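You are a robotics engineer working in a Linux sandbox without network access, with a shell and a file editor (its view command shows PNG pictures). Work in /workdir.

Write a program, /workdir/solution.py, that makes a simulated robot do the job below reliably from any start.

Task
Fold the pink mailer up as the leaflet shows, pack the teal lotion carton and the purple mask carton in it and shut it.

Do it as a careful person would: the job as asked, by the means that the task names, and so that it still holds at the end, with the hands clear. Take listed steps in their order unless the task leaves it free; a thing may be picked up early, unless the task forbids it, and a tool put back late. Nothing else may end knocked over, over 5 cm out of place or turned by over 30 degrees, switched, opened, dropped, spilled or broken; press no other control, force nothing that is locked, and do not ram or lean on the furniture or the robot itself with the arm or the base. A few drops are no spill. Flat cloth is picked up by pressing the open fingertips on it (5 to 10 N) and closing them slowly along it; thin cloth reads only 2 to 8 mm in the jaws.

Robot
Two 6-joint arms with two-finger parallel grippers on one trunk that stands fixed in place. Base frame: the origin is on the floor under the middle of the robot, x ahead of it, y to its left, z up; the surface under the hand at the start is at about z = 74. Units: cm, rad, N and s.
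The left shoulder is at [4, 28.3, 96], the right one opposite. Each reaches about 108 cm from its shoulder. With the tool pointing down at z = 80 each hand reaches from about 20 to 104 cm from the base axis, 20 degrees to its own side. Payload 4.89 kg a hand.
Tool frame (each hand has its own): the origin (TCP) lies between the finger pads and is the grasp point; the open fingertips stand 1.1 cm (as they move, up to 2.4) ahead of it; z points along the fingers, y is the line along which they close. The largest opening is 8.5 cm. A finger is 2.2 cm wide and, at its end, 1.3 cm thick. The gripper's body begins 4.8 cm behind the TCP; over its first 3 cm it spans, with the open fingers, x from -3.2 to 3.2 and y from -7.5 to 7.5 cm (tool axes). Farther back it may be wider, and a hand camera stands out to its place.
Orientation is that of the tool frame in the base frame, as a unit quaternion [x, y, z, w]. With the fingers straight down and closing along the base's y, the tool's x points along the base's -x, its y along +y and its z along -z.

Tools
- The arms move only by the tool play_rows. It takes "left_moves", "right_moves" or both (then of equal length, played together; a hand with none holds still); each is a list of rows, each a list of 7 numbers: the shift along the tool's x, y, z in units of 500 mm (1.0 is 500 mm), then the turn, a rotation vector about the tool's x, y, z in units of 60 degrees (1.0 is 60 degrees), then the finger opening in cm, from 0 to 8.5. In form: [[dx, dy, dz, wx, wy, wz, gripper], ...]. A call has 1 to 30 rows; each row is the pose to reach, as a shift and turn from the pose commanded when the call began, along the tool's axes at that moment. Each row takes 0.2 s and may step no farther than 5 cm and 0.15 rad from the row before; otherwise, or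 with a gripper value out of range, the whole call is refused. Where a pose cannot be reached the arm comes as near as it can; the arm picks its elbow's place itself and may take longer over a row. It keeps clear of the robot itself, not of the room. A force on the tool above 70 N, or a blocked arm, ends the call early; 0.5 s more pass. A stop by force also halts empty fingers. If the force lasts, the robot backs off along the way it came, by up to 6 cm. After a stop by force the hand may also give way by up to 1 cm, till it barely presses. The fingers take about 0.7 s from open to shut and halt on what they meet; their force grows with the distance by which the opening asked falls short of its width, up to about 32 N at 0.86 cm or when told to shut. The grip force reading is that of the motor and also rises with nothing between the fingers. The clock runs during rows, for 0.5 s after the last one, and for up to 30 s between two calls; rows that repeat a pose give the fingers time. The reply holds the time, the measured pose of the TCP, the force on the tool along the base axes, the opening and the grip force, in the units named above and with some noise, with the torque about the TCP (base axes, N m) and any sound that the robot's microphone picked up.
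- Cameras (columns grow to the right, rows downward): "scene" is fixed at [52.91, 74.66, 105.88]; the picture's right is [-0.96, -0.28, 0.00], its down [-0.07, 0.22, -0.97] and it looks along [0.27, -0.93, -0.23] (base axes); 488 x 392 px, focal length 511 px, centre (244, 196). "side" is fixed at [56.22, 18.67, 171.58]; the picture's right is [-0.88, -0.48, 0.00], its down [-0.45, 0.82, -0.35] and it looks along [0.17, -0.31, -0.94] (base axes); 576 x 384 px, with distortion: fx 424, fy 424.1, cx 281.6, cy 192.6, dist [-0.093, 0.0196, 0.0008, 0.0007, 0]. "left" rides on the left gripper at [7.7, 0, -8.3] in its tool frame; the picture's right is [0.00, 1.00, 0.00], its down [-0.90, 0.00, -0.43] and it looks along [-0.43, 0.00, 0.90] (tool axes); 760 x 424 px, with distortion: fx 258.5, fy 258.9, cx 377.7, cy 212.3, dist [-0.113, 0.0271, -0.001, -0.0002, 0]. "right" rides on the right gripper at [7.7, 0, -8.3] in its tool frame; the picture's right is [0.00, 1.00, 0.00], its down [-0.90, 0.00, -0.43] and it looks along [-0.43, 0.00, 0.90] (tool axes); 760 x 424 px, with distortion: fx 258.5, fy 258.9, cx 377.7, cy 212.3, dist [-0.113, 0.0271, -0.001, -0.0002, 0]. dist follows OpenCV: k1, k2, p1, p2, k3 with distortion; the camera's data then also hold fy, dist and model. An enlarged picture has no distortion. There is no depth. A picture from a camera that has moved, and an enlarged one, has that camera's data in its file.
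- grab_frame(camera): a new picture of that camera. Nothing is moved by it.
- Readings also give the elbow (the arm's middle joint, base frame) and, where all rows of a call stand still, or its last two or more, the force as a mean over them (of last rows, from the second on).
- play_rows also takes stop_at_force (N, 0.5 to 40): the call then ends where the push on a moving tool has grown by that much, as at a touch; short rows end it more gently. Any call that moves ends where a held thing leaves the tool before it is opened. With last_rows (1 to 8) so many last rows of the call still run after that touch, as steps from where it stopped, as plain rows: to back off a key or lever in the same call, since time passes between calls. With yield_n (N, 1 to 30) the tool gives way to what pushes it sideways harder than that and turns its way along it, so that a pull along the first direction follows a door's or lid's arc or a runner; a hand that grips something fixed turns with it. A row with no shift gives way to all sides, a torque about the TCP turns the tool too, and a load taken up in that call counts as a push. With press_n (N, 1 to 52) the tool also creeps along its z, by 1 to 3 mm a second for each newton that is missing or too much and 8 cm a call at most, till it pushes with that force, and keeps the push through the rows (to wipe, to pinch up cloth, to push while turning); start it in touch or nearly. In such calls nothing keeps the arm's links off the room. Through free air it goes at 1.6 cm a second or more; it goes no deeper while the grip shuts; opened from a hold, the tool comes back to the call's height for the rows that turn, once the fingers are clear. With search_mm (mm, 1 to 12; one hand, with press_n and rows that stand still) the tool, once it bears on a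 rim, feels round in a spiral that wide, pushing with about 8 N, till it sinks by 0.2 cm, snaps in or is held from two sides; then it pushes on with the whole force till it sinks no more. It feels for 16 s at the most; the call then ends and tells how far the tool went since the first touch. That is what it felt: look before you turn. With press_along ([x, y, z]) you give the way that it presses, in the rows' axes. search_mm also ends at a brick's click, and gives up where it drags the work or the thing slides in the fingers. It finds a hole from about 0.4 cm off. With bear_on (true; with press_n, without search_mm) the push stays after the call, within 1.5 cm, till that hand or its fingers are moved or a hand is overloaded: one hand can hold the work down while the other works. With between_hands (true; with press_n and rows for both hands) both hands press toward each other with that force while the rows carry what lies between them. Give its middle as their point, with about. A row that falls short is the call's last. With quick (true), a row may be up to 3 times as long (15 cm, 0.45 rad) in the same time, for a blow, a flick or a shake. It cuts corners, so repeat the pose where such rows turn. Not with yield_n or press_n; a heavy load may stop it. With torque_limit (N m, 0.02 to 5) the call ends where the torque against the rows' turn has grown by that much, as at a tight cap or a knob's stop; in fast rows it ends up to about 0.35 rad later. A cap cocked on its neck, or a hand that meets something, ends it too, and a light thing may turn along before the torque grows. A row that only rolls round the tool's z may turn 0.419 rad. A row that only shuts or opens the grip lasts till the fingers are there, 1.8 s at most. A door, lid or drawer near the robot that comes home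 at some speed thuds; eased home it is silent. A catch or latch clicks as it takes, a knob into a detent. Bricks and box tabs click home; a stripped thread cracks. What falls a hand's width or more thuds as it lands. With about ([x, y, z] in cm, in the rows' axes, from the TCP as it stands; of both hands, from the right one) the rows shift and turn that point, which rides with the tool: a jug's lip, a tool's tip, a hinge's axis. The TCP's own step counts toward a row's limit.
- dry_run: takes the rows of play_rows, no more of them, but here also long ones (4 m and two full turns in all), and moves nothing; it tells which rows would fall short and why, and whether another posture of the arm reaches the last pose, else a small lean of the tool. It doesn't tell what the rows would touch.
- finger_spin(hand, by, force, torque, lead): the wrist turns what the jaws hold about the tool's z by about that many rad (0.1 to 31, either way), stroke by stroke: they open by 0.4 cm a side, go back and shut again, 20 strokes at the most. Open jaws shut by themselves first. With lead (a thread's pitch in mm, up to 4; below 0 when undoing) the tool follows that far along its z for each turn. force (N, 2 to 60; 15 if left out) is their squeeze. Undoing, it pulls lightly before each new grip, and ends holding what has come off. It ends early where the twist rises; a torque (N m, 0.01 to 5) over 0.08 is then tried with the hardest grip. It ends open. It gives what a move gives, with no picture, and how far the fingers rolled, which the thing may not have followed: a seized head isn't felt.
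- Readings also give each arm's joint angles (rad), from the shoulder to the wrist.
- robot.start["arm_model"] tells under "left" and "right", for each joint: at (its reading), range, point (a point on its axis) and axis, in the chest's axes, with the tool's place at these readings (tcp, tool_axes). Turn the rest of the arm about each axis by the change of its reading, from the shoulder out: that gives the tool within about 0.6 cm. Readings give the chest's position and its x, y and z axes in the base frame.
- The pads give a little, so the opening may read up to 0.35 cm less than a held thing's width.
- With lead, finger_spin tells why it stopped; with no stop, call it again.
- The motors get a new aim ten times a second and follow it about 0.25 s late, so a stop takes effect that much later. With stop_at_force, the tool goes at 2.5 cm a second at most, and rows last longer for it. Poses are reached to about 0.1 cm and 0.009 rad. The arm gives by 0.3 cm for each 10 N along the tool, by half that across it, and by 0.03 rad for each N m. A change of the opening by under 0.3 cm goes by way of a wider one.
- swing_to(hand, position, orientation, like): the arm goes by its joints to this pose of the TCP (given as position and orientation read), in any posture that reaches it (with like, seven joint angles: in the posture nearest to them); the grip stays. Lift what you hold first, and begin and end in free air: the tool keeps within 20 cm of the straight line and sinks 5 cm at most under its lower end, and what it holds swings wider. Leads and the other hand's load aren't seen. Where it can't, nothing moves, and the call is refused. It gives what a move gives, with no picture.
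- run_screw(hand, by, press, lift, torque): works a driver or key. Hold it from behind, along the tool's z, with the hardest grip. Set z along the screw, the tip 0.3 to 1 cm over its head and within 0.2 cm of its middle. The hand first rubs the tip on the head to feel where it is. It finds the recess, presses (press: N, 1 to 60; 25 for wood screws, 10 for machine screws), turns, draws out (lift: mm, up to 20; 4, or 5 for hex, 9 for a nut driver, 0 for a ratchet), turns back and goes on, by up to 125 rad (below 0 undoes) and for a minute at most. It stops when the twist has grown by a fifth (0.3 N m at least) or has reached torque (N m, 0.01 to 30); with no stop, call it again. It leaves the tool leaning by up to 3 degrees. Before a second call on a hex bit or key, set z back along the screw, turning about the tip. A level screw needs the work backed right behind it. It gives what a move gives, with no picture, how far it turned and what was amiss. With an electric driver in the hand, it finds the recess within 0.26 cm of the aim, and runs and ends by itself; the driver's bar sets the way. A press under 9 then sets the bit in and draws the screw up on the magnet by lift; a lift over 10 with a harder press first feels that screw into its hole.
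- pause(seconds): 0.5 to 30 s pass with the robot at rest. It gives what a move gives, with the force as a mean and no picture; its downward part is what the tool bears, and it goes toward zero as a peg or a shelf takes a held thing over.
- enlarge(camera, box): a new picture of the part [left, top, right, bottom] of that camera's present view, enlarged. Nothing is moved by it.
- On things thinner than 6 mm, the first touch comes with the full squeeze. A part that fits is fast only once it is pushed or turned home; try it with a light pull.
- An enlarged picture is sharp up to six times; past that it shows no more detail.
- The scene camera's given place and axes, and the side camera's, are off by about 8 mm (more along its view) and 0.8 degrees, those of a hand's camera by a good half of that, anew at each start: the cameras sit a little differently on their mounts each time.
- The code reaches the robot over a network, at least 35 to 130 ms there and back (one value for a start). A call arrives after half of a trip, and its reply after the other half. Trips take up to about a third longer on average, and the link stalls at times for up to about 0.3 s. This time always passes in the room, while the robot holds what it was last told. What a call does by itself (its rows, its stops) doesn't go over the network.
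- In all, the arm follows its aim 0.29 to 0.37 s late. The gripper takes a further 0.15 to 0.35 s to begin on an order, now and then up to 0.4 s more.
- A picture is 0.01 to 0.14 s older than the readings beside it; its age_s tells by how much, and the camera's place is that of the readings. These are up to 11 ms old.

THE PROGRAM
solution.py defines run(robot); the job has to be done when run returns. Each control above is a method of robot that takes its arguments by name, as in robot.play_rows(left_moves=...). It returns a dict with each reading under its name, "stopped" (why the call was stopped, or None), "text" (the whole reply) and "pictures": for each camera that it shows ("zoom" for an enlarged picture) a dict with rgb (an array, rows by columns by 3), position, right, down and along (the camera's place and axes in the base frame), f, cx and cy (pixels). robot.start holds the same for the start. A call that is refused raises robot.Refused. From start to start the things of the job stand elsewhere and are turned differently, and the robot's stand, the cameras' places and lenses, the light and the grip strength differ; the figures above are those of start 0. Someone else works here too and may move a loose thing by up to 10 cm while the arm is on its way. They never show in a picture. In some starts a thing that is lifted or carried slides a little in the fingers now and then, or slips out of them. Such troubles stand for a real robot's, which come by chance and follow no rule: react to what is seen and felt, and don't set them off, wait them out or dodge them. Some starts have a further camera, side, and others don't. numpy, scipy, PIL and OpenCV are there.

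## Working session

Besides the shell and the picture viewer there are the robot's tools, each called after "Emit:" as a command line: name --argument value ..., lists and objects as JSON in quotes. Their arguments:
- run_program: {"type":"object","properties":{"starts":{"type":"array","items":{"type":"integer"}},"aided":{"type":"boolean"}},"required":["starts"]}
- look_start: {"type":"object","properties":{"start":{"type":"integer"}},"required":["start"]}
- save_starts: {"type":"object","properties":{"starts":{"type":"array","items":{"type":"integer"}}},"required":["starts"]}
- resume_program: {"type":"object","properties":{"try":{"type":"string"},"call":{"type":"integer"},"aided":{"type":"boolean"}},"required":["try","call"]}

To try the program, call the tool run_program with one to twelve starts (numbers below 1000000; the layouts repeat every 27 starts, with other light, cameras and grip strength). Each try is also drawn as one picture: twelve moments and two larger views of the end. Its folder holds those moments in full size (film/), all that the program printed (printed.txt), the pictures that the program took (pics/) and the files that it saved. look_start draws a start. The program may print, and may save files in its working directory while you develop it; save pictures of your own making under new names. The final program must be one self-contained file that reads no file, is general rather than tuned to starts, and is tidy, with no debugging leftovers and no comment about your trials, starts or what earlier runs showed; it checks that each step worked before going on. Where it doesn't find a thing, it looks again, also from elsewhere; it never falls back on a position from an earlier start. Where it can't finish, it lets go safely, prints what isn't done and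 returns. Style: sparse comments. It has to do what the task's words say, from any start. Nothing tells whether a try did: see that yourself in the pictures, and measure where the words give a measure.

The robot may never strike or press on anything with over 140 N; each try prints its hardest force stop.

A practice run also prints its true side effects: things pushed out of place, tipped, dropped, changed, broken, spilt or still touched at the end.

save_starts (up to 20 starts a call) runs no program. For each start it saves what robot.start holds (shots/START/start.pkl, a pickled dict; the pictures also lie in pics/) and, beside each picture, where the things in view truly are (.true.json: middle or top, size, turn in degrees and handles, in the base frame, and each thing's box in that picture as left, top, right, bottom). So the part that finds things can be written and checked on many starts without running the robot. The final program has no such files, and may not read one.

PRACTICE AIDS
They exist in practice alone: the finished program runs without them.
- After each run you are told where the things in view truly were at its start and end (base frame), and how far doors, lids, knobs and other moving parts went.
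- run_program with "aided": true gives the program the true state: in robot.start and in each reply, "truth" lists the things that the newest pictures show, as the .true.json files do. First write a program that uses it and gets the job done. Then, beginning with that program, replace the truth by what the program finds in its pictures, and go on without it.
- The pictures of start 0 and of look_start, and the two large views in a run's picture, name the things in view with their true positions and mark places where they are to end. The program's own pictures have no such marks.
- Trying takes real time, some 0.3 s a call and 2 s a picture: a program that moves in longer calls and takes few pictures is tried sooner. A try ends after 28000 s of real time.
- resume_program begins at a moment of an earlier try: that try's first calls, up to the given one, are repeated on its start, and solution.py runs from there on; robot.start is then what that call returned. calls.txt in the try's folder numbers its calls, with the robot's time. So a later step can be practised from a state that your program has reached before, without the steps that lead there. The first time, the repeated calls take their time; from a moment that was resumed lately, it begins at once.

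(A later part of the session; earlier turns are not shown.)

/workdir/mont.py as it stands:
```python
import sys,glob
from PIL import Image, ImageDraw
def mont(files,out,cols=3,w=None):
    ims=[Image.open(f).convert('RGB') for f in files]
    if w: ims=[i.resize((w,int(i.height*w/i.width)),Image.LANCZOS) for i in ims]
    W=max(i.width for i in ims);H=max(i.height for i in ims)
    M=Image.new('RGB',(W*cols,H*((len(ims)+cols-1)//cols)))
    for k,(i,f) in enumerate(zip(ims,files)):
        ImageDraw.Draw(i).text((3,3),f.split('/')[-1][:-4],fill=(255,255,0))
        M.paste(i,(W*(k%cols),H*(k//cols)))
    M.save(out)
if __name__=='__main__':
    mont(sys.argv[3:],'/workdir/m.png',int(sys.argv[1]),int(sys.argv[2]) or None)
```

```bash
cd /workdir; ls runs/044_start9/film; python3 mont.py 4 400 runs/044_start9/film/{08,09,10,11}* runs/044_start5/film/{08,09,10,11}*; sed -n '/^#276/,/^#29[0-9]/p' runs/044_start9/log.txt | sed -E 's/(rfe|lfe|rbe|lbe|ro|lo|rt|lt|ri|li)=[-0-9]+ ?//g' | cut -c1-250
```

```text
00_0s.png
01_35s.png
02_66s.png
03_91s.png
04_120s.png
05_155s.png
06_222s.png
07_280s.png
08_359s.png
09_446s.png
10_583s.png
11_715s.png
#276 t578 put_in:808 r[61.1  4.2 83.4] lF[-0.  1.  0.]g0.00 rF[-0.  0. -1.]g3.35 | [62.4, 8.1, 74.1] -91 t0 F=87 B=86 T=1 teal[62.8, 8.2, 75.2]-1t0 purp[61.5, 4.2, 82.1]-90t19   right hand out of reach, approached as far as the arm can
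PRINT pack the purple mask carton: a move was stopped: out of reach
#277 t580 retreat:690 l[ 61.8  10.1 109.2] lF[-0.  0.  0.]g0.00 rF[-1. -0. -1.]g3.35 | [62.4, 8.1, 74.1] -91 t0 F=87 B=86 T=1   
#278 t582 retreat:688 r[61.   4.3 83.4] lF[0. 0. 0.]g0.00 rF[0. 0. 0.]g4.37 | [62.4, 8.1, 74.1] -91 t0 F=87 B=86 T=1   
#279 t583 retreat:690 r[58.5  4.6 91.9] lF[0. 0. 0.]g0.00 rF[ 1.  0. -0.]g4.37 | [62.4, 8.1, 74.1] -91 t0 F=87 B=86 T=1    right hand out of reach, approached as far as the arm can
#280 t587 stand_by:679 l[52.2 32.9 98.4] r[ 52.5 -18.9  98.1] lF[-0.  0. -0.]g0.00 rF[-0. -0.  0.]g0.01 | [62.4, 8.1, 74.1] -91 t0 T=1   
  SEE True n2 q[0.9] 0.4s [62.55 8.11] -90.7 F=86 B=87 T=-2 lw=1 
   TRUE [62.4, 8.1, 74.1] -91 t0 F=87 B=86 T=1 
#283 t591 is_inside:818 l[ 63.4   9.8 102.6] lF[ 0. -0.  0.]g0.00 rF[ 0.  0. -0.]g0.01 | [62.4, 8.1, 74.1] -91 t0 F=87 B=86 T=1   
=== step 9 fold the right wing in after call 284
#285 t596 hold_front:1005 l[57.4 14.2 84.3] lF[-0.  0. -1.]g2.83 rF[-1.  0.  0.]g0.01 | [62.4, 8.1, 74.1] -91 t0 F=87 B=86 T=1   
#286 t599 hold_front:1006 l[57.8 12.  80. ] lF[-1.  0. -0.]g2.83 rF[-0. -0.  1.]g0.01 | [62.4, 8.1, 74.1] -91 t0 F=87 B=86   
#287 t600 pinch:995 l[57.8 12.  80. ] lF[ 0. -0.  0.]g0.31 rF[ 0.  0. -0.]g0.01 | [62.8, 8.1, 74.2] -91 t0 F=91 B=86   
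#288 t602 hold_front:1008 l[57.9 12.  80. ] lF[-3.  0. 13.]g0.26 rF[-0. -0. -0.]g0.01 | [62.8, 8.1, 74.1] -91 t0 F=91 B=86   
  SEE True n1 q[0.97] 0.2s [63.02 8.33] -90.4 F=85 B=86 T=-2 
   TRUE [62.8, 8.1, 74.1] -91 t0 F=91 B=86 T=1 
#290 t607 fold_wing:1196 r[71.8 -5.6 87. ] lF[-2. -0. 14.]g0.26 rF[ 1.  0. -1.]g0.01 | [62.9, 8.1, 74.1] -91 t0 F=91 B=86   
```

View /workdir/m.png

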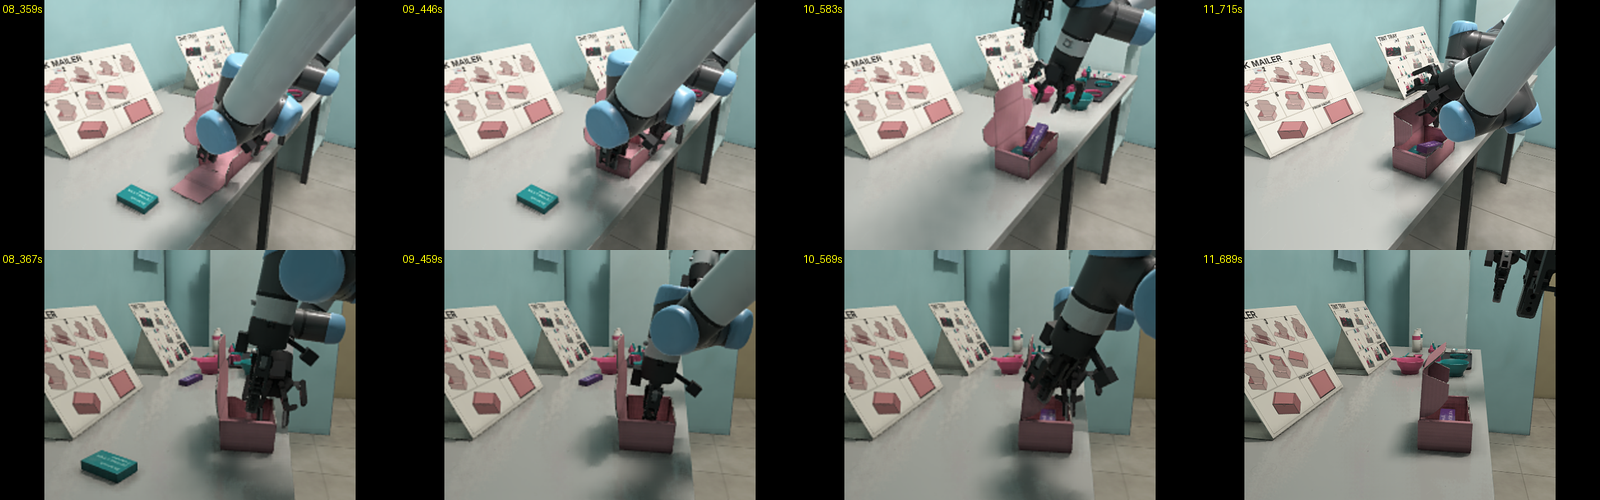

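```bash
cd /workdir; for s in 0 4 13; do sed -n '/=== step 1/,$p' runs/044_start$s/log.txt | grep -vE 'SEE|TRUE|stand_by|retreat' | head -15 | sed -E 's/ (rfe|lfe|rbe|lbe|ro|lo|rt|lt|ri|li|F|B|L|T|lw|rw)=[-0-9]+//g' | cut -c1-220; done
```

```text
=== step 1 fold the back wall up after call 9
  LEAF True [1.04] [100.21 -0.55] -89.1  [-3.4  3.8]
#13 t32 slide:868 l[71.4  6.2 88. ] r[ 86.  -21.9  87.9] lF[ 1. -1. -0.]g0.02 rF[1. 0. 0.]g0.00 | [77.8, -5.2, 74.2] -62 t1    
#16 t34 slide:870 l[71.5  6.2 79.5] r[ 85.9 -22.   79.4] lF[ 0. -0.  0.]g0.02 rF[0. 0. 0.]g0.00 | [77.8, -5.1, 74.2] -62 t1    
#17 t36 slide:871 l[71.4  6.2 77.6] r[ 85.9 -22.   77.5] lF[ 1. -1.  0.]g0.02 rF[-1.  1.  1.]g0.00 | [77.8, -5.1, 74.2] -62 t1    
#18 t37 slide:873 l[71.4  6.2 76.8] r[ 86.  -21.9  76.8] lF[-0. -2. 12.]g0.02 rF[-1. -0. 11.]g0.00 | [77.8, -5.1, 74.2] -62 t1   
#19 t42 slide:874 l[61.   6.2 76.8] r[ 75.4 -22.   76.8] lF[ 5.  0. 11.]g0.02 rF[ 2. -1. 11.]g0.00 | [70.0, -5.2, 74.2] -62 t1   
#20 t44 slide:876 r[ 75.2 -22.   86.9] lF[ 3.  0. 12.]g0.02 rF[0. 1. 0.]g0.00 | [70.0, -5.2, 74.2] -62 t1    
  LEAF True [1.03] [92.57 -0.29] -89.3  [-3.   3.8]
#23 t49 lift_off:1021 l[59.   8.  89.7] lF[-0.  0.  0.]g0.02 rF[-1. -1. -0.]g0.00 | [69.9, -5.2, 74.2] -62 t1    
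  LEAF True [1.0] [92.37 -0.45] -89.6  [-3.2  3.8]
#27 t54 slide:868 l[63.7  6.3 87.8] r[ 78.  -22.   87.9] lF[ 1. -0. -0.]g0.02 rF[1. 0. 0.]g0.00 | [69.9, -5.2, 74.2] -62 t1    
#30 t56 slide:870 l[63.6  6.2 79.5] r[ 78.  -22.1  79.5] lF[-0.  1.  0.]g0.02 rF[-1.  0. -0.]g0.00 | [69.9, -5.2, 74.2] -62 t1    
#31 t58 slide:871 l[63.6  6.3 77.6] r[ 78.1 -22.   77.5] lF[0. 0. 0.]g0.02 rF[ 0.  0. -0.]g0.00 | [69.9, -5.2, 74.2] -62 t1    
#32 t60 slide:873 l[63.7  6.2 76.8] r[ 78.1 -22.   76.8] lF[-2.  1. 14.]g0.02 rF[ 0. -0. 10.]g0.00 | [70.0, -5.2, 74.2] -62 t1   
=== step 1 fold the back wall up after call 9
  LEAF True [0.89] [93.20 -16.54] -88.0  [-6.6  4.1]
#13 t29 slide:868 l[76.3 15.3 87.8] r[ 77.2 -15.2  87.8] lF[ 1. -0. -0.]g0.01 rF[1. 0. 0.]g0.00 | [75.5, -4.6, 74.2] -20 t1   
#16 t31 slide:870 l[76.8 15.3 79.4] r[ 77.1 -15.3  79.5] lF[-0. -0. -0.]g0.01 rF[-0.  0.  0.]g0.00 | [75.6, -4.7, 74.2] -20 t1    
#17 t32 slide:871 l[76.6 15.4 77.4] r[ 77.3 -15.2  77.5] lF[-1. -0.  0.]g0.01 rF[-0.  0.  1.]g0.00 | [75.6, -4.8, 74.2] -19 t1    
#18 t34 slide:873 l[76.6 15.3 76.8] r[ 77.2 -15.3  76.8] lF[-0.  0. 11.]g0.01 rF[-1. -0. 12.]g0.00 | [75.6, -4.9, 74.2] -19 t1   
#19 t38 slide:874 l[68.9 15.3 76.8] r[ 69.6 -15.2  76.9] lF[ 2.  1. 14.]g0.01 rF[ 4. -2. 14.]g0.00 | [70.6, -4.9, 74.2] -16 t1   
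#20 t40 slide:876 l[68.5 15.5 86.9] lF[ 0.  1. -0.]g0.01 rF[ 3. -2. 13.]g0.00 | [70.5, -4.9, 74.2] -16 t1   
  LEAF True [0.89] [88.71 -15.68] -84.7  [-6.6  4.6]
#23 dry pull_free:912 left_moves left hand would fall short: row 3, 4, 5 (row 3: joint 4 at its end (1 is at the shoulder); short by 1.7 cm and
#24 dry pull_free:912 left_moves left hand would fall short: row 3, 4, 5 (row 3: joint 4 at its end (1 is at the shoulder); short by 2.3 cm and
#25 dry pull_free:912 left_moves left hand would fall short: row 2, 3, 4 (row 2: joint 4 at its end (1 is at the shoulder); short by 2.0 cm and
#26 dry pull_free:912 left_moves left hand would fall short: row 2, 3, 4 (row 2: joint 4 at its end (1 is at the shoulder); short by 0.9 cm and
#27 t46 pull_free:914 l[48.6  2.1 86.5] lF[ 0. -0. -0.]g4.00 rF[ 2. -1. 13.]g0.00 | [70.5, -4.9, 74.2] -16 t1    left hand out of reach, approached as far as the arm can
PRINT free the blank from the leaflet: a move was stopped: out of reach
=== step 1 fold the back wall up after call 9
  LEAF True [1.01] [97.39 9.85] -88.9  [16.4  4.7]
#13 t36 slide:868 l[73.3 10.1 88. ] r[ 79.9 -10.6  87.9] lF[ 1. -0. -0.]g0.00 rF[1. 0. 0.]g0.01 | [77.6, -0.4, 74.2] -126 t0    
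#16 t37 slide:870 l[73.2 10.1 79.5] r[ 79.8 -10.7  79.4] lF[-1.  0.  0.]g0.00 rF[1. 0. 0.]g0.01 | [77.6, -0.5, 74.2] -125 t0    
#17 t39 slide:871 l[73.2 10.1 77.6] r[ 79.9 -10.7  77.4] lF[1. 1. 0.]g0.00 rF[0. 0. 0.]g0.01 | [77.6, -0.5, 74.2] -125 t0    
#18 t40 slide:873 l[73.3 10.1 76.9] r[ 79.8 -10.7  76.9] lF[ 1. -1.  4.]g0.00 rF[3. 1. 7.]g0.01 | [77.5, -0.5, 74.2] -125 t0   
#19 t46 slide:874 l[56.6 10.2 76.7] r[ 63.1 -10.8  76.8] lF[ 6. -0. 10.]g0.00 rF[ 6.  1. 14.]g0.01 | [64.8, -0.8, 74.2] -136 t0    
#20 t48 slide:876 l[56.5 10.  86.9] lF[-0. -1. -0.]g0.00 rF[ 5. -0. 15.]g0.01 | [64.8, -0.8, 74.2] -136 t0    
  LEAF True [0.83] [86.50 5.44] -101.4  [16.5  5.2]
#23 dry pull_free:912 left_moves left hand would fall short: row 4, 5 (row 4: the arm would meet the robot's body; short by 9.5 cm and 0.0 rad;
#24 dry pull_free:912 left_moves left hand would fall short: row 4 (row 4: joint 4 at its end (1 is at the shoulder); short by 3.0 cm and 0.0 r
#25 dry pull_free:912 left_moves left hand would fall short: row 3 (row 3: joint 4 at its end (1 is at the shoulder); short by 7.0 cm and 0.0 r
#26 dry pull_free:912 left_moves left hand would fall short: row 3 (row 3: joint 4 at its end (1 is at the shoulder); short by 5.0 cm and 0.0 r
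#27 t54 pull_free:914 l[45.8 -8.8 86.2] lF[-0. -1. -1.]g4.04 rF[ 2.  2. 15.]g0.01 | [64.8, -0.8, 74.2] -136 t0    
#28 t58 pull_free:915 l[45.8 -8.9 79.2] lF[-1. -0. -0.]g4.04 rF[ 1.  0. 16.]g0.01 | [64.8, -0.8, 74.2] -137 t0     left hand out of reach, approached as far as the arm can
```

```bash
cd /workdir; cat mock.py
```

```text
"""Kinematic stand-in for the robot: catches Python errors and over-long rows, lists the parking plans."""
import sys,pickle,glob
exec(open('/workdir/vt.py').read()); exec(open('/workdir/dev/job.py').read())
class Mock:
    class Refused(Exception): pass
    def __init__(s,n):
        s.start=pickle.load(open(f'/workdir/shots/{n}/start.pkl','rb')); s.r={k:v for k,v in s.start.items() if k not in('pictures',)}; s.r['stopped']=None; s.t=0
        s.p={h:(vec(*s.r[h+'_position']),Rot.from_quat(s.r[h+'_orientation']).as_matrix()) for h in HANDS}
        s.files=sorted(glob.glob(f'/workdir/runs/031_start{n}/pics/*.png'))[-6:]; s.k=0
    def play_rows(s,**k):
        for h in HANDS:
            if h+'_moves' not in k: continue
            p0,R0=p,R=s.p[h]; assert 1<=len(k[h+'_moves'])<=30
            for row in k[h+'_moves']:
                q,Q=p0+R0@vec(*row[:3])*50,R0@rotv(vec(*row[3:6])*np.pi/3)
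                assert np.linalg.norm(q-p)<5 and np.linalg.norm(turn_between(R,Q))<.15; p,R=q,Q
                assert abs(split(R)[2])<2.5,np.degrees(split(R))
            s.p[h]=p,R; g=row[6]
            s.r.update({h+'_position':list(p),h+'_orientation':list(Rot.from_matrix(R).as_quat()),h+'_opening':{0:.3,4:5,2.4:3.4}.get(round(g,2),g)})
        s.t+=.6+.2*len(k.get('left_moves') or k['right_moves']); return dict(s.r)
    def pause(s,seconds): s.t+=seconds; return dict(s.r)
    def dry_run(s,**k): return {'text':'every row is in reach'}
    def grab_frame(s,camera):
        s.k+=1; return {'pictures':{camera:pic(s.files[(s.k-1)%6])}}
if __name__=='__main__':
    sv=Job.survey
    def survey(j):
        sv(j); print('edge',j.edge,j.spot.origin)
        Job.see_mailer=lambda j,v,o=({},),r=0: j.mailer.update(o[0]) or True
        Job.see_carton=lambda *a: True; Job.look=lambda j,*h:[None]; Job.is_inside=lambda *a:True
    Job.survey=survey; pk=Job.park
    def park(j,c,z): a=fmt(j.cartons[c]); pk(j,c,z); print('park',c.colour,a,'->',fmt(j.cartons[c]))
    Job.park=park; sl=Job.slide
    def slide(j): sl(j); print('slide',fmt(j.mailer))
    Job.slide=slide
    m=Mock(int(sys.argv[1])); t=time.time(); run(m); print(m.t,time.time()-t)
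```

```bash
cd /workdir; for s in 0 17 21 22; do echo "--- $s"; grep -E 'pull_free|PRINT|LEAF|put_leaf|slide:874' runs/044_start$s/log.txt | head -14 | sed -E 's/ (rfe|lfe|rbe|lbe|ro|lo|rt|lt|ri|li|F|B|L|T|lw|rw)=[-0-9]+//g; s/g0.0[0-9]//g' | cut -c1-175; done; grep -m3 -B1 'met something' runs/044_start13/log.txt | cut -c1-300
```

```text
--- 0
  LEAF True [0.9] [100.23 -0.56] -88.6  [-3.3  3.5]
  LEAF True [1.04] [100.21 -0.55] -89.1  [-3.4  3.8]
#19 t42 slide:874 l[61.   6.2 76.8] r[ 75.4 -22.   76.8] lF[ 5.  0. 11.] rF[ 2. -1. 11.] | [70.0, -5.2, 74.2] -62 t1   
  LEAF True [1.03] [92.57 -0.29] -89.3  [-3.   3.8]
  LEAF True [1.0] [92.37 -0.45] -89.6  [-3.2  3.8]
#33 t63 slide:874 l[60.7  6.3 76.8] r[ 75.1 -22.   76.8] lF[ 5.  1. 12.] rF[ 3. -0. 10.] | [68.0, -5.2, 74.2] -62 t1   
  LEAF True [1.01] [90.66 -0.31] -89.6  [-2.9  3.7]
#37 dry pull_free:912 right_moves right hand would fall short: row 3, 4, 5 (row 3: joint 4 at its end (1 is at the shoulder); short by 1.1 cm an
#38 dry pull_free:912 right_moves right hand would fall short: row 3, 4, 5 (row 3: joint 4 at its end (1 is at the shoulder); short by 1.4 cm an
#39 dry pull_free:912 right_moves right hand would fall short: row 2, 3, 4 (row 2: joint 4 at its end (1 is at the shoulder); short by 0.8 cm an
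#40 dry pull_free:912 right_moves right hand would fall short: row 3, 4 (row 3: joint 4 at its end (1 is at the shoulder); short by 9.1 cm and 0
#41 t71 pull_free:914 r[52.8 -4.3 86.1] lF[ 1.  0. 11.] rF[-1. -1. -1.]g4.07 | [67.9, -5.3, 74.2] -62 t1    
#42 t73 pull_free:915 r[53.  -4.1 84.2] lF[ 1.  2. 13.] rF[ 0.  0. -0.]g4.07 | [67.9, -5.3, 74.2] -62 t1     right hand out of reach, approached as far as the arm can
PRINT free the blank from the leaflet: the right hand met something unexpected
--- 17
  LEAF True [0.87] [95.20 -0.27] -102.6  [-13.8   7.7]
  LEAF True [0.9] [95.18 -0.39] -102.5  [-13.9   7.7]
#19 t48 slide:874 l[61.2 33.5 76.8] r[66.8 -4.7 76.7] lF[ 6. -3. 12.] rF[ 4. -1.  9.] | [68.1, 14.6, 74.3] -78 t0   
  LEAF True [1.02] [85.36 1.11] -99.0  [-13.8   7.6]
  LEAF True [0.91] [85.17 0.92] -98.9  [-13.9   7.7]
#33 t66 slide:874 l[61.1 33.5 76.8] r[69.  -4.2 76.8] lF[ 6. -1. 14.] rF[ 4.  1. 12.] | [66.3, 14.6, 74.3] -77 t0   
  LEAF True [1.02] [83.65 1.22] -98.6  [-13.7   7.6]
#37 dry pull_free:912 right_moves every row is in reach
#38 t76 pull_free:914 r[51.4 17.8 86. ] lF[ 2.  0. 13.] rF[0. 0. 1.]g4.05 | [66.3, 14.7, 74.3] -77 t0   
#39 t82 pull_free:915 r[54.  19.3 74. ] lF[ 4.  0. 14.] rF[ 1.  0. -1.]g4.05 | [66.3, 14.7, 74.3] -77 t0   
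#42 t90 pull_free:921 l[82.7 16.  78.1] lF[-1. -0.  0.] rF[-0. -1.  4.]g0.34 | [66.3, 14.7, 74.2] -77 t0   
#43 t92 pull_free:923 l[84.7 15.8 78.3] lF[-1.  1.  1.] rF[ 1. -0.  3.]g0.28 | [66.3, 14.7, 74.2] -77 t0   
#44 t94 pull_free:923 l[86.  15.5 78.5] lF[-30.   4.   7.] rF[24. -3.  2.]g0.28 | [67.3, 14.5, 74.3] -77 t1   
#45 t96 pull_free:923 l[87.  15.4 78.7] lF[-3.  1.  3.] rF[ 1. -0.  0.]g0.34 | [68.3, 14.2, 74.3] -77 t1   STOP stopped in row 6 (left hand): the force on the tool changed by 
--- 21
  LEAF True [0.89] [101.23 -9.84] -103.1  [12.8  1. ]
  LEAF True [0.89] [102.32 -11.09] -100.5  [12.4  0.2]
#19 t39 slide:874 l[85.   4.9 77. ] r[ 76.8 -24.8  77. ] lF[1. 0. 3.] rF[-8. -5. 16.]g0.22 | [79.9, -14.0, 74.2] -37 t1   STOP stopped in row 6 (right hand): the force on the 
PRINT free the blank from the leaflet: a move was stopped: stopped in row 6 (right hand): the force on the tool passed its limit at 70 N (the readings are from after the stop)
  LEAF True [0.89] [101.90 -11.69] -96.4  [12.3  0.1]
#32 t62 slide:874 l[85.8  3.4 77. ] r[ 79.5 -26.6  77. ] lF[-1.  2.  6.] rF[-1.  2.  6.]g0.20 | [80.7, -16.0, 74.2] -33 t1   STOP stopped in row 3 (right hand): the force on t
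PRINT free the blank from the leaflet: a move was stopped: stopped in row 3 (right hand): the force on the tool passed its limit at 70 N (the readings are from after the stop)
  LEAF True [0.95] [102.54 -12.00] -93.7  None
--- 22
  LEAF True [0.92] [100.23 -2.04] -99.2  [-5.7  6.6]
  LEAF True [0.95] [103.07 -2.73] -96.3  [-6.1  7.2]
#28 t58 slide:874 l[58.4 17.5 76.7] r[58.9 -9.9 76.7] lF[ 6.  1. 10.] rF[ 6. -1. 11.] | [81.1, -2.9, 74.3] -69 t1   
#29 t59 slide:874 l[57.2 17.5 76.7] r[57.8 -9.9 76.7] lF[ 7. -1. 12.] rF[ 7. -1. 12.] | [81.5, -2.9, 74.2] -69 t1   
  LEAF True [0.86] [105.17 -6.51] -92.9  [-5.7  6.6]
PRINT free the blank from the leaflet: the mailer has moved
  LEAF True [0.99] [106.46 -7.55] -87.3  [-5.7  6.5]
#61 t108 slide:874 l[58.2  7.6 76.7] r[ 63.3 -19.2  76.7] lF[4. 0. 8.] rF[ 7.  1. 13.] | [78.4, -9.2, 74.2] -61 t1   
  LEAF True [0.96] [102.39 -7.83] -87.9  [-5.8  6. ]
  LEAF True [0.96] [104.98 -7.99] -88.0  [-5.6  5.9]
PRINT free the blank from the leaflet: the mailer has moved
  LEAF True [0.96] [106.80 -8.40] -87.7  [-5.7  5.6]
#83 t139 slide:874 l[69.8  7.2 77. ] r[ 74.  -19.8  77.1] lF[-1.  1.  2.] rF[1. 0. 2.] | [80.5, -10.1, 74.2] -63 t1   STOP stopped in row 11 (right hand): the force on the too
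PRINT free the blank from the leaflet: a move was stopped: stopped in row 11 (right hand): the force on the tool passed its limit at 70 N (the readings are from after the stop
#28 t58 pull_free:915 l[45.8 -8.9 79.2] lF[-1. -0. -0.]g4.04 rF[ 1.  0. 16.]g0.01 | [64.8, -0.8, 74.2] -137 t0     left hand out of reach, approached as far as the arm can
PRINT free the blank from the leaflet: the left hand met something unexpected
--
#60 t105 pull_free:915 l[46.  -8.9 78.2] lF[ 0. -1.  0.]g4.00 rF[-2. -3. 21.]g0.01 | [65.0, -0.6, 74.2] -138 t0 rbe=1 rw=1    left hand out of reach, approached as far as the arm can
PRINT free the blank from the leaflet: the left hand met something unexpected
--
#82 t138 pull_free:915 l[46.  -8.4 80.3] lF[ 1. -0.  1.]g4.03 rF[-16.  -8.  46.]g0.01 | [65.0, -0.7, 74.3] -138 t1 rbe=1 ro=1 rw=1    left hand out of reach, approached as far as the arm can
PRINT free the blank from the leaflet: the left hand met something unexpected
```

```bash
cd /workdir; ls; wc -l dev/*.py; cat mk.sh; cat lg.sh
```

```text
__pycache__
chk.py
ck2.py
dev
geo.py
last.sh
lay.py
leaflets.pkl
lg.sh
m.png
m1.png
m1_1.png
m1_2.png
m2.png
mk.sh
mock.py
mont.py
o27.py
ortho.py
pics
reach.py
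runs
shots
solution.py
start0
summ.py
t1.py
t2.py
t3.py
t4.py
t5.py
t6.py
t7.py
t8.py
t9.py
tb.py
vt.py
     6 dev/aid.py
   215 dev/core.py
    74 dev/dbg.py
    27 dev/e1.py
    14 dev/e2.py
    39 dev/e3.py
    17 dev/e4.py
    37 dev/e5.py
    28 dev/e6.py
    41 dev/e7.py
    33 dev/e8.py
    26 dev/e9.py
   755 dev/job.py
    23 dev/kin.py
    76 dev/lib0.py
    12 dev/main.py
    18 dev/p1.py
    14 dev/s1.py
    10 dev/s2.py
   315 dev/see.py
   311 dev/steps.py
   311 dev/steps_old.py
     6 dev/x1.py
    14 dev/x2.py
  2422 total
#!/bin/bash
# mk.sh FIRST LAST [job.pkl] -> debug build ; mk.sh final
cd /workdir
if [ "$1" = final ]; then cat dev/core.py dev/see.py dev/job.py > solution.py; else
cat dev/core.py dev/see.py dev/job.py dev/dbg.py > solution.py
python3 - "$@" >> solution.py <<'P'
import sys,zlib
import os; a=sys.argv; print(f'FIRST,LAST,MAXCALLS={a[1]},{a[2]},{os.environ.get("N",900)}')
print('import zlib; RESUME=zlib.decompress(%r)'%zlib.compress(open(a[3],'rb').read()) if len(a)>3 else 'RESUME=None')
P
fi
python3 -m py_compile solution.py
#!/bin/bash
# lg.sh [pattern] [run dir] -> filtered log of the latest run
d=${2:-$(ls -d /workdir/runs/* | tail -1)}; echo $d; grep -E "${1:-.}" $d/log.txt | cut -c1-${W:-210}
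```

```bash
cd /workdir; cat dev/core.py
```

```text
import re

import cv2
import numpy as np
from scipy.spatial.transform import Rotation as Rot

HANDS = ('left', 'right')
HAND = {-1: 'left', 1: 'right'}
UP = np.array([0., 0., 1.])
DOWN = np.diag([-1., 1., -1.])
SHUT, OPEN = 0., 8.5
CARD = .24


class Trouble(Exception):
    pass


def vec(*v):
    return np.array(v, float)


def unit(v):
    return np.asarray(v, float) / np.linalg.norm(v)


def sin(deg):
    return np.sin(np.radians(deg))


def cos(deg):
    return np.cos(np.radians(deg))


def wrap(deg):
    return (deg + 180) % 360 - 180


def rotv(v):
    return cv2.Rodrigues(np.asarray(v, float))[0]


def rz(deg):
    return rotv([0, 0, np.radians(deg)])


def turn_between(a, b):
    return Rot.from_matrix(a.T @ b).as_rotvec()


def split(R):
    """Tool orientation as a lean vector and a roll from straight down."""
    axis = np.cross(UP, -R[:, 2])
    size = np.linalg.norm(axis)
    lean = axis / size * np.arctan2(size, -R[2, 2]) if size > 1e-9 else np.zeros(3)
    Z = rotv(-lean) @ R @ DOWN
    return np.r_[lean[:2], np.arctan2(Z[1, 0], Z[0, 0])]


def join(a):
    return rotv([a[0], a[1], 0]) @ rotv([0, 0, a[2]]) @ DOWN


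def tip_length(grip):
    return np.sqrt(5.7 ** 2 - max(grip / 2 - .68, 0) ** 2) - 3.31


def tip(point, R, grip=SHUT):
    """Pose that puts the middle of the fingertips at the point."""
    return point - R[:, 2] * tip_length(grip), R, grip


def against(point, normal, R, grip=SHUT):
    """Pose in which the fingertips just touch the face with this outward normal."""
    x, y, z = np.abs(normal @ R)
    return tip(point + normal * (1.1 * x + grip / 2 * y + max(.75 * y, 1.3 * y - .6 * z)), R, grip)


def shifted(pose, by):
    return pose[0] + by, pose[1], pose[2]


def backed(pose, by):
    return shifted(pose, -by * pose[1][:, 2])


def swung(pose, pivot, axis, deg):
    R = rotv(axis * np.radians(deg))
    return pivot + R @ (pose[0] - pivot), R @ pose[1], pose[2]


def as_row(start, pose):
    shift, turn = (pose[0] - start[0]) @ start[1] / 50, turn_between(start[1], pose[1]) / np.radians(60)
    return [float(v) for v in (*shift, *turn, np.clip(pose[2], SHUT, OPEN))]


class Place:
    """Frame on the table: x to the right (mirrored for side -1), y ahead, z up."""

    def __init__(self, origin, yaw=-90., side=1):
        self.origin, self.yaw, self.side = np.asarray(origin, float), yaw, side
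        self.axes = rz(yaw) @ np.diag([side, 1., 1.])

    def on(self, side):
        return Place(self.origin, self.yaw, side)

    def at(self, *p):
        return self.origin + self.axes @ vec(*p)

    def dir(self, *v):
        return self.axes @ vec(*v)

    def local(self, p):
        return (np.asarray(p) - self.origin) @ self.axes

    def tool(self, toward=0., lean=0., roll=0.):
        """Tool leaning toward an azimuth; at roll 0 its camera is on the near side, at 90 toward +x."""
        axis = np.cross(UP, self.dir(cos(toward), sin(toward), 0))
        return rotv(axis * np.radians(lean)) @ rz(self.yaw + 90 + self.side * roll) @ DOWN


class Arms:
    def __init__(self, robot):
        self.robot, self.last = robot, robot.start
        self.aim = {}
        for h in HANDS:
            grip = self.opening(h)
            self.aim[h] = (*self.pose(h), min(grip, OPEN) if grip > .45 else SHUT)

    def pose(self, h):
        return vec(*self.last[h + '_position']), Rot.from_quat(self.last[h + '_orientation']).as_matrix()

    def opening(self, h):
        return self.last[h + '_opening']

    def force(self, h):
        return vec(*self.last.get(h + '_mean force', self.last[h + '_ft_force']))

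    def rows(self, ways, step, turn):
        now = {h: self.aim[h] for h in ways}
        rows = {h: [] for h in ways}
        for k in range(max(map(len, ways.values()))):
            goal = {h: w[min(k, len(w) - 1)] for h, w in ways.items()}
            ends = {h: (split(now[h][1]), split(goal[h][1])) for h in ways}
            n = max(max(np.linalg.norm(goal[h][0] - now[h][0]) / step, np.linalg.norm(b - a) * 1.15 / turn)
                    for h, (a, b) in ends.items())
            n = max(1, int(np.ceil(n - 1e-6)))
            for h, (a, b) in ends.items():
                (p, _, g), (q, _, e) = now[h], goal[h]
                rows[h] += [(p + (q - p) * t, join(a + (b - a) * t), g + (e - g) * t) for t in np.arange(1, n + 1) / n]
            now = goal
        return rows

    def move(self, ways, step=3.5, turn=.14, settle=0, carrying=False, **options):
        """Play waypoints (position, orientation, opening) per hand; returns why it stopped, if it did."""
        rows = {h: r + r[-1:] * settle for h, r in self.rows(ways, step, turn).items()}
        while any(rows.values()):
            moves = {h + '_moves': [as_row(self.aim[h], pose) for pose in r[:30]] for h, r in rows.items()}
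            self.last = reply = self.robot.play_rows(**moves, **options)
            stopped, played = reply['stopped'], max(map(len, moves.values()))
            if stopped:
                row = re.search(r'row (\d+)', stopped)
                played = min(played, int(row.group(1))) if row else played
            elif any('out of reach' in key for key in reply):
                stopped = 'out of reach'
            for h, r in rows.items():
                goal = r[played - 1]
                self.aim[h] = (*self.pose(h), goal[2]) if stopped or 'press_n' in options else goal
            if stopped and (carrying or 'left the tool' not in stopped):
                return stopped
            if stopped:
                rows = self.rows({h: r[played - 1:] for h, r in rows.items()}, step * 1.01, turn * 1.01)
            else:
                rows = {h: r[played:] for h, r in rows.items()}

    def run(self, ways, **options):
        stopped = self.move(ways, **options)
        if stopped:
            raise Trouble(f'a move was stopped: {stopped}')

    def go(self, h, *way, **options):
        self.run({h: way}, **options)

    def both(self, left, right, **options):
        self.run({'left': left, 'right': right}, **options)

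    def touch(self, h, *way, newtons=3, step=.35):
        return bool(self.move({h: way}, step=step, stop_at_force=newtons))

    def ease(self, h, *way, newtons=5):
        """Move slowly through what should be free air."""
        if self.touch(h, *way, newtons=newtons, step=1):
            raise Trouble(f'the {h} hand met something unexpected')

    def reaches(self, h, *way):
        rows = self.rows({h: way}, 60, .8)[h]
        try:
            return 'every row is in reach' in self.robot.dry_run(**{h + '_moves': [as_row(self.aim[h], r) for r in rows]})['text']
        except self.robot.Refused:
            return False

    def grip(self, h, opening):
        self.go(h, (*self.aim[h][:2], opening), settle=1)
        return self.opening(h)

    def shift(self, h, by, **options):
        return self.go(h, shifted(self.aim[h], by), **options)

    def wait(self, seconds):
        self.last = self.robot.pause(seconds=seconds)

    def bear(self, h, newtons):
        """Press straight down and keep pressing."""
        along = [float(v) for v in -UP @ self.aim[h][1]]
        self.go(h, self.aim[h], settle=6, press_n=newtons, press_along=along, bear_on=True)
```

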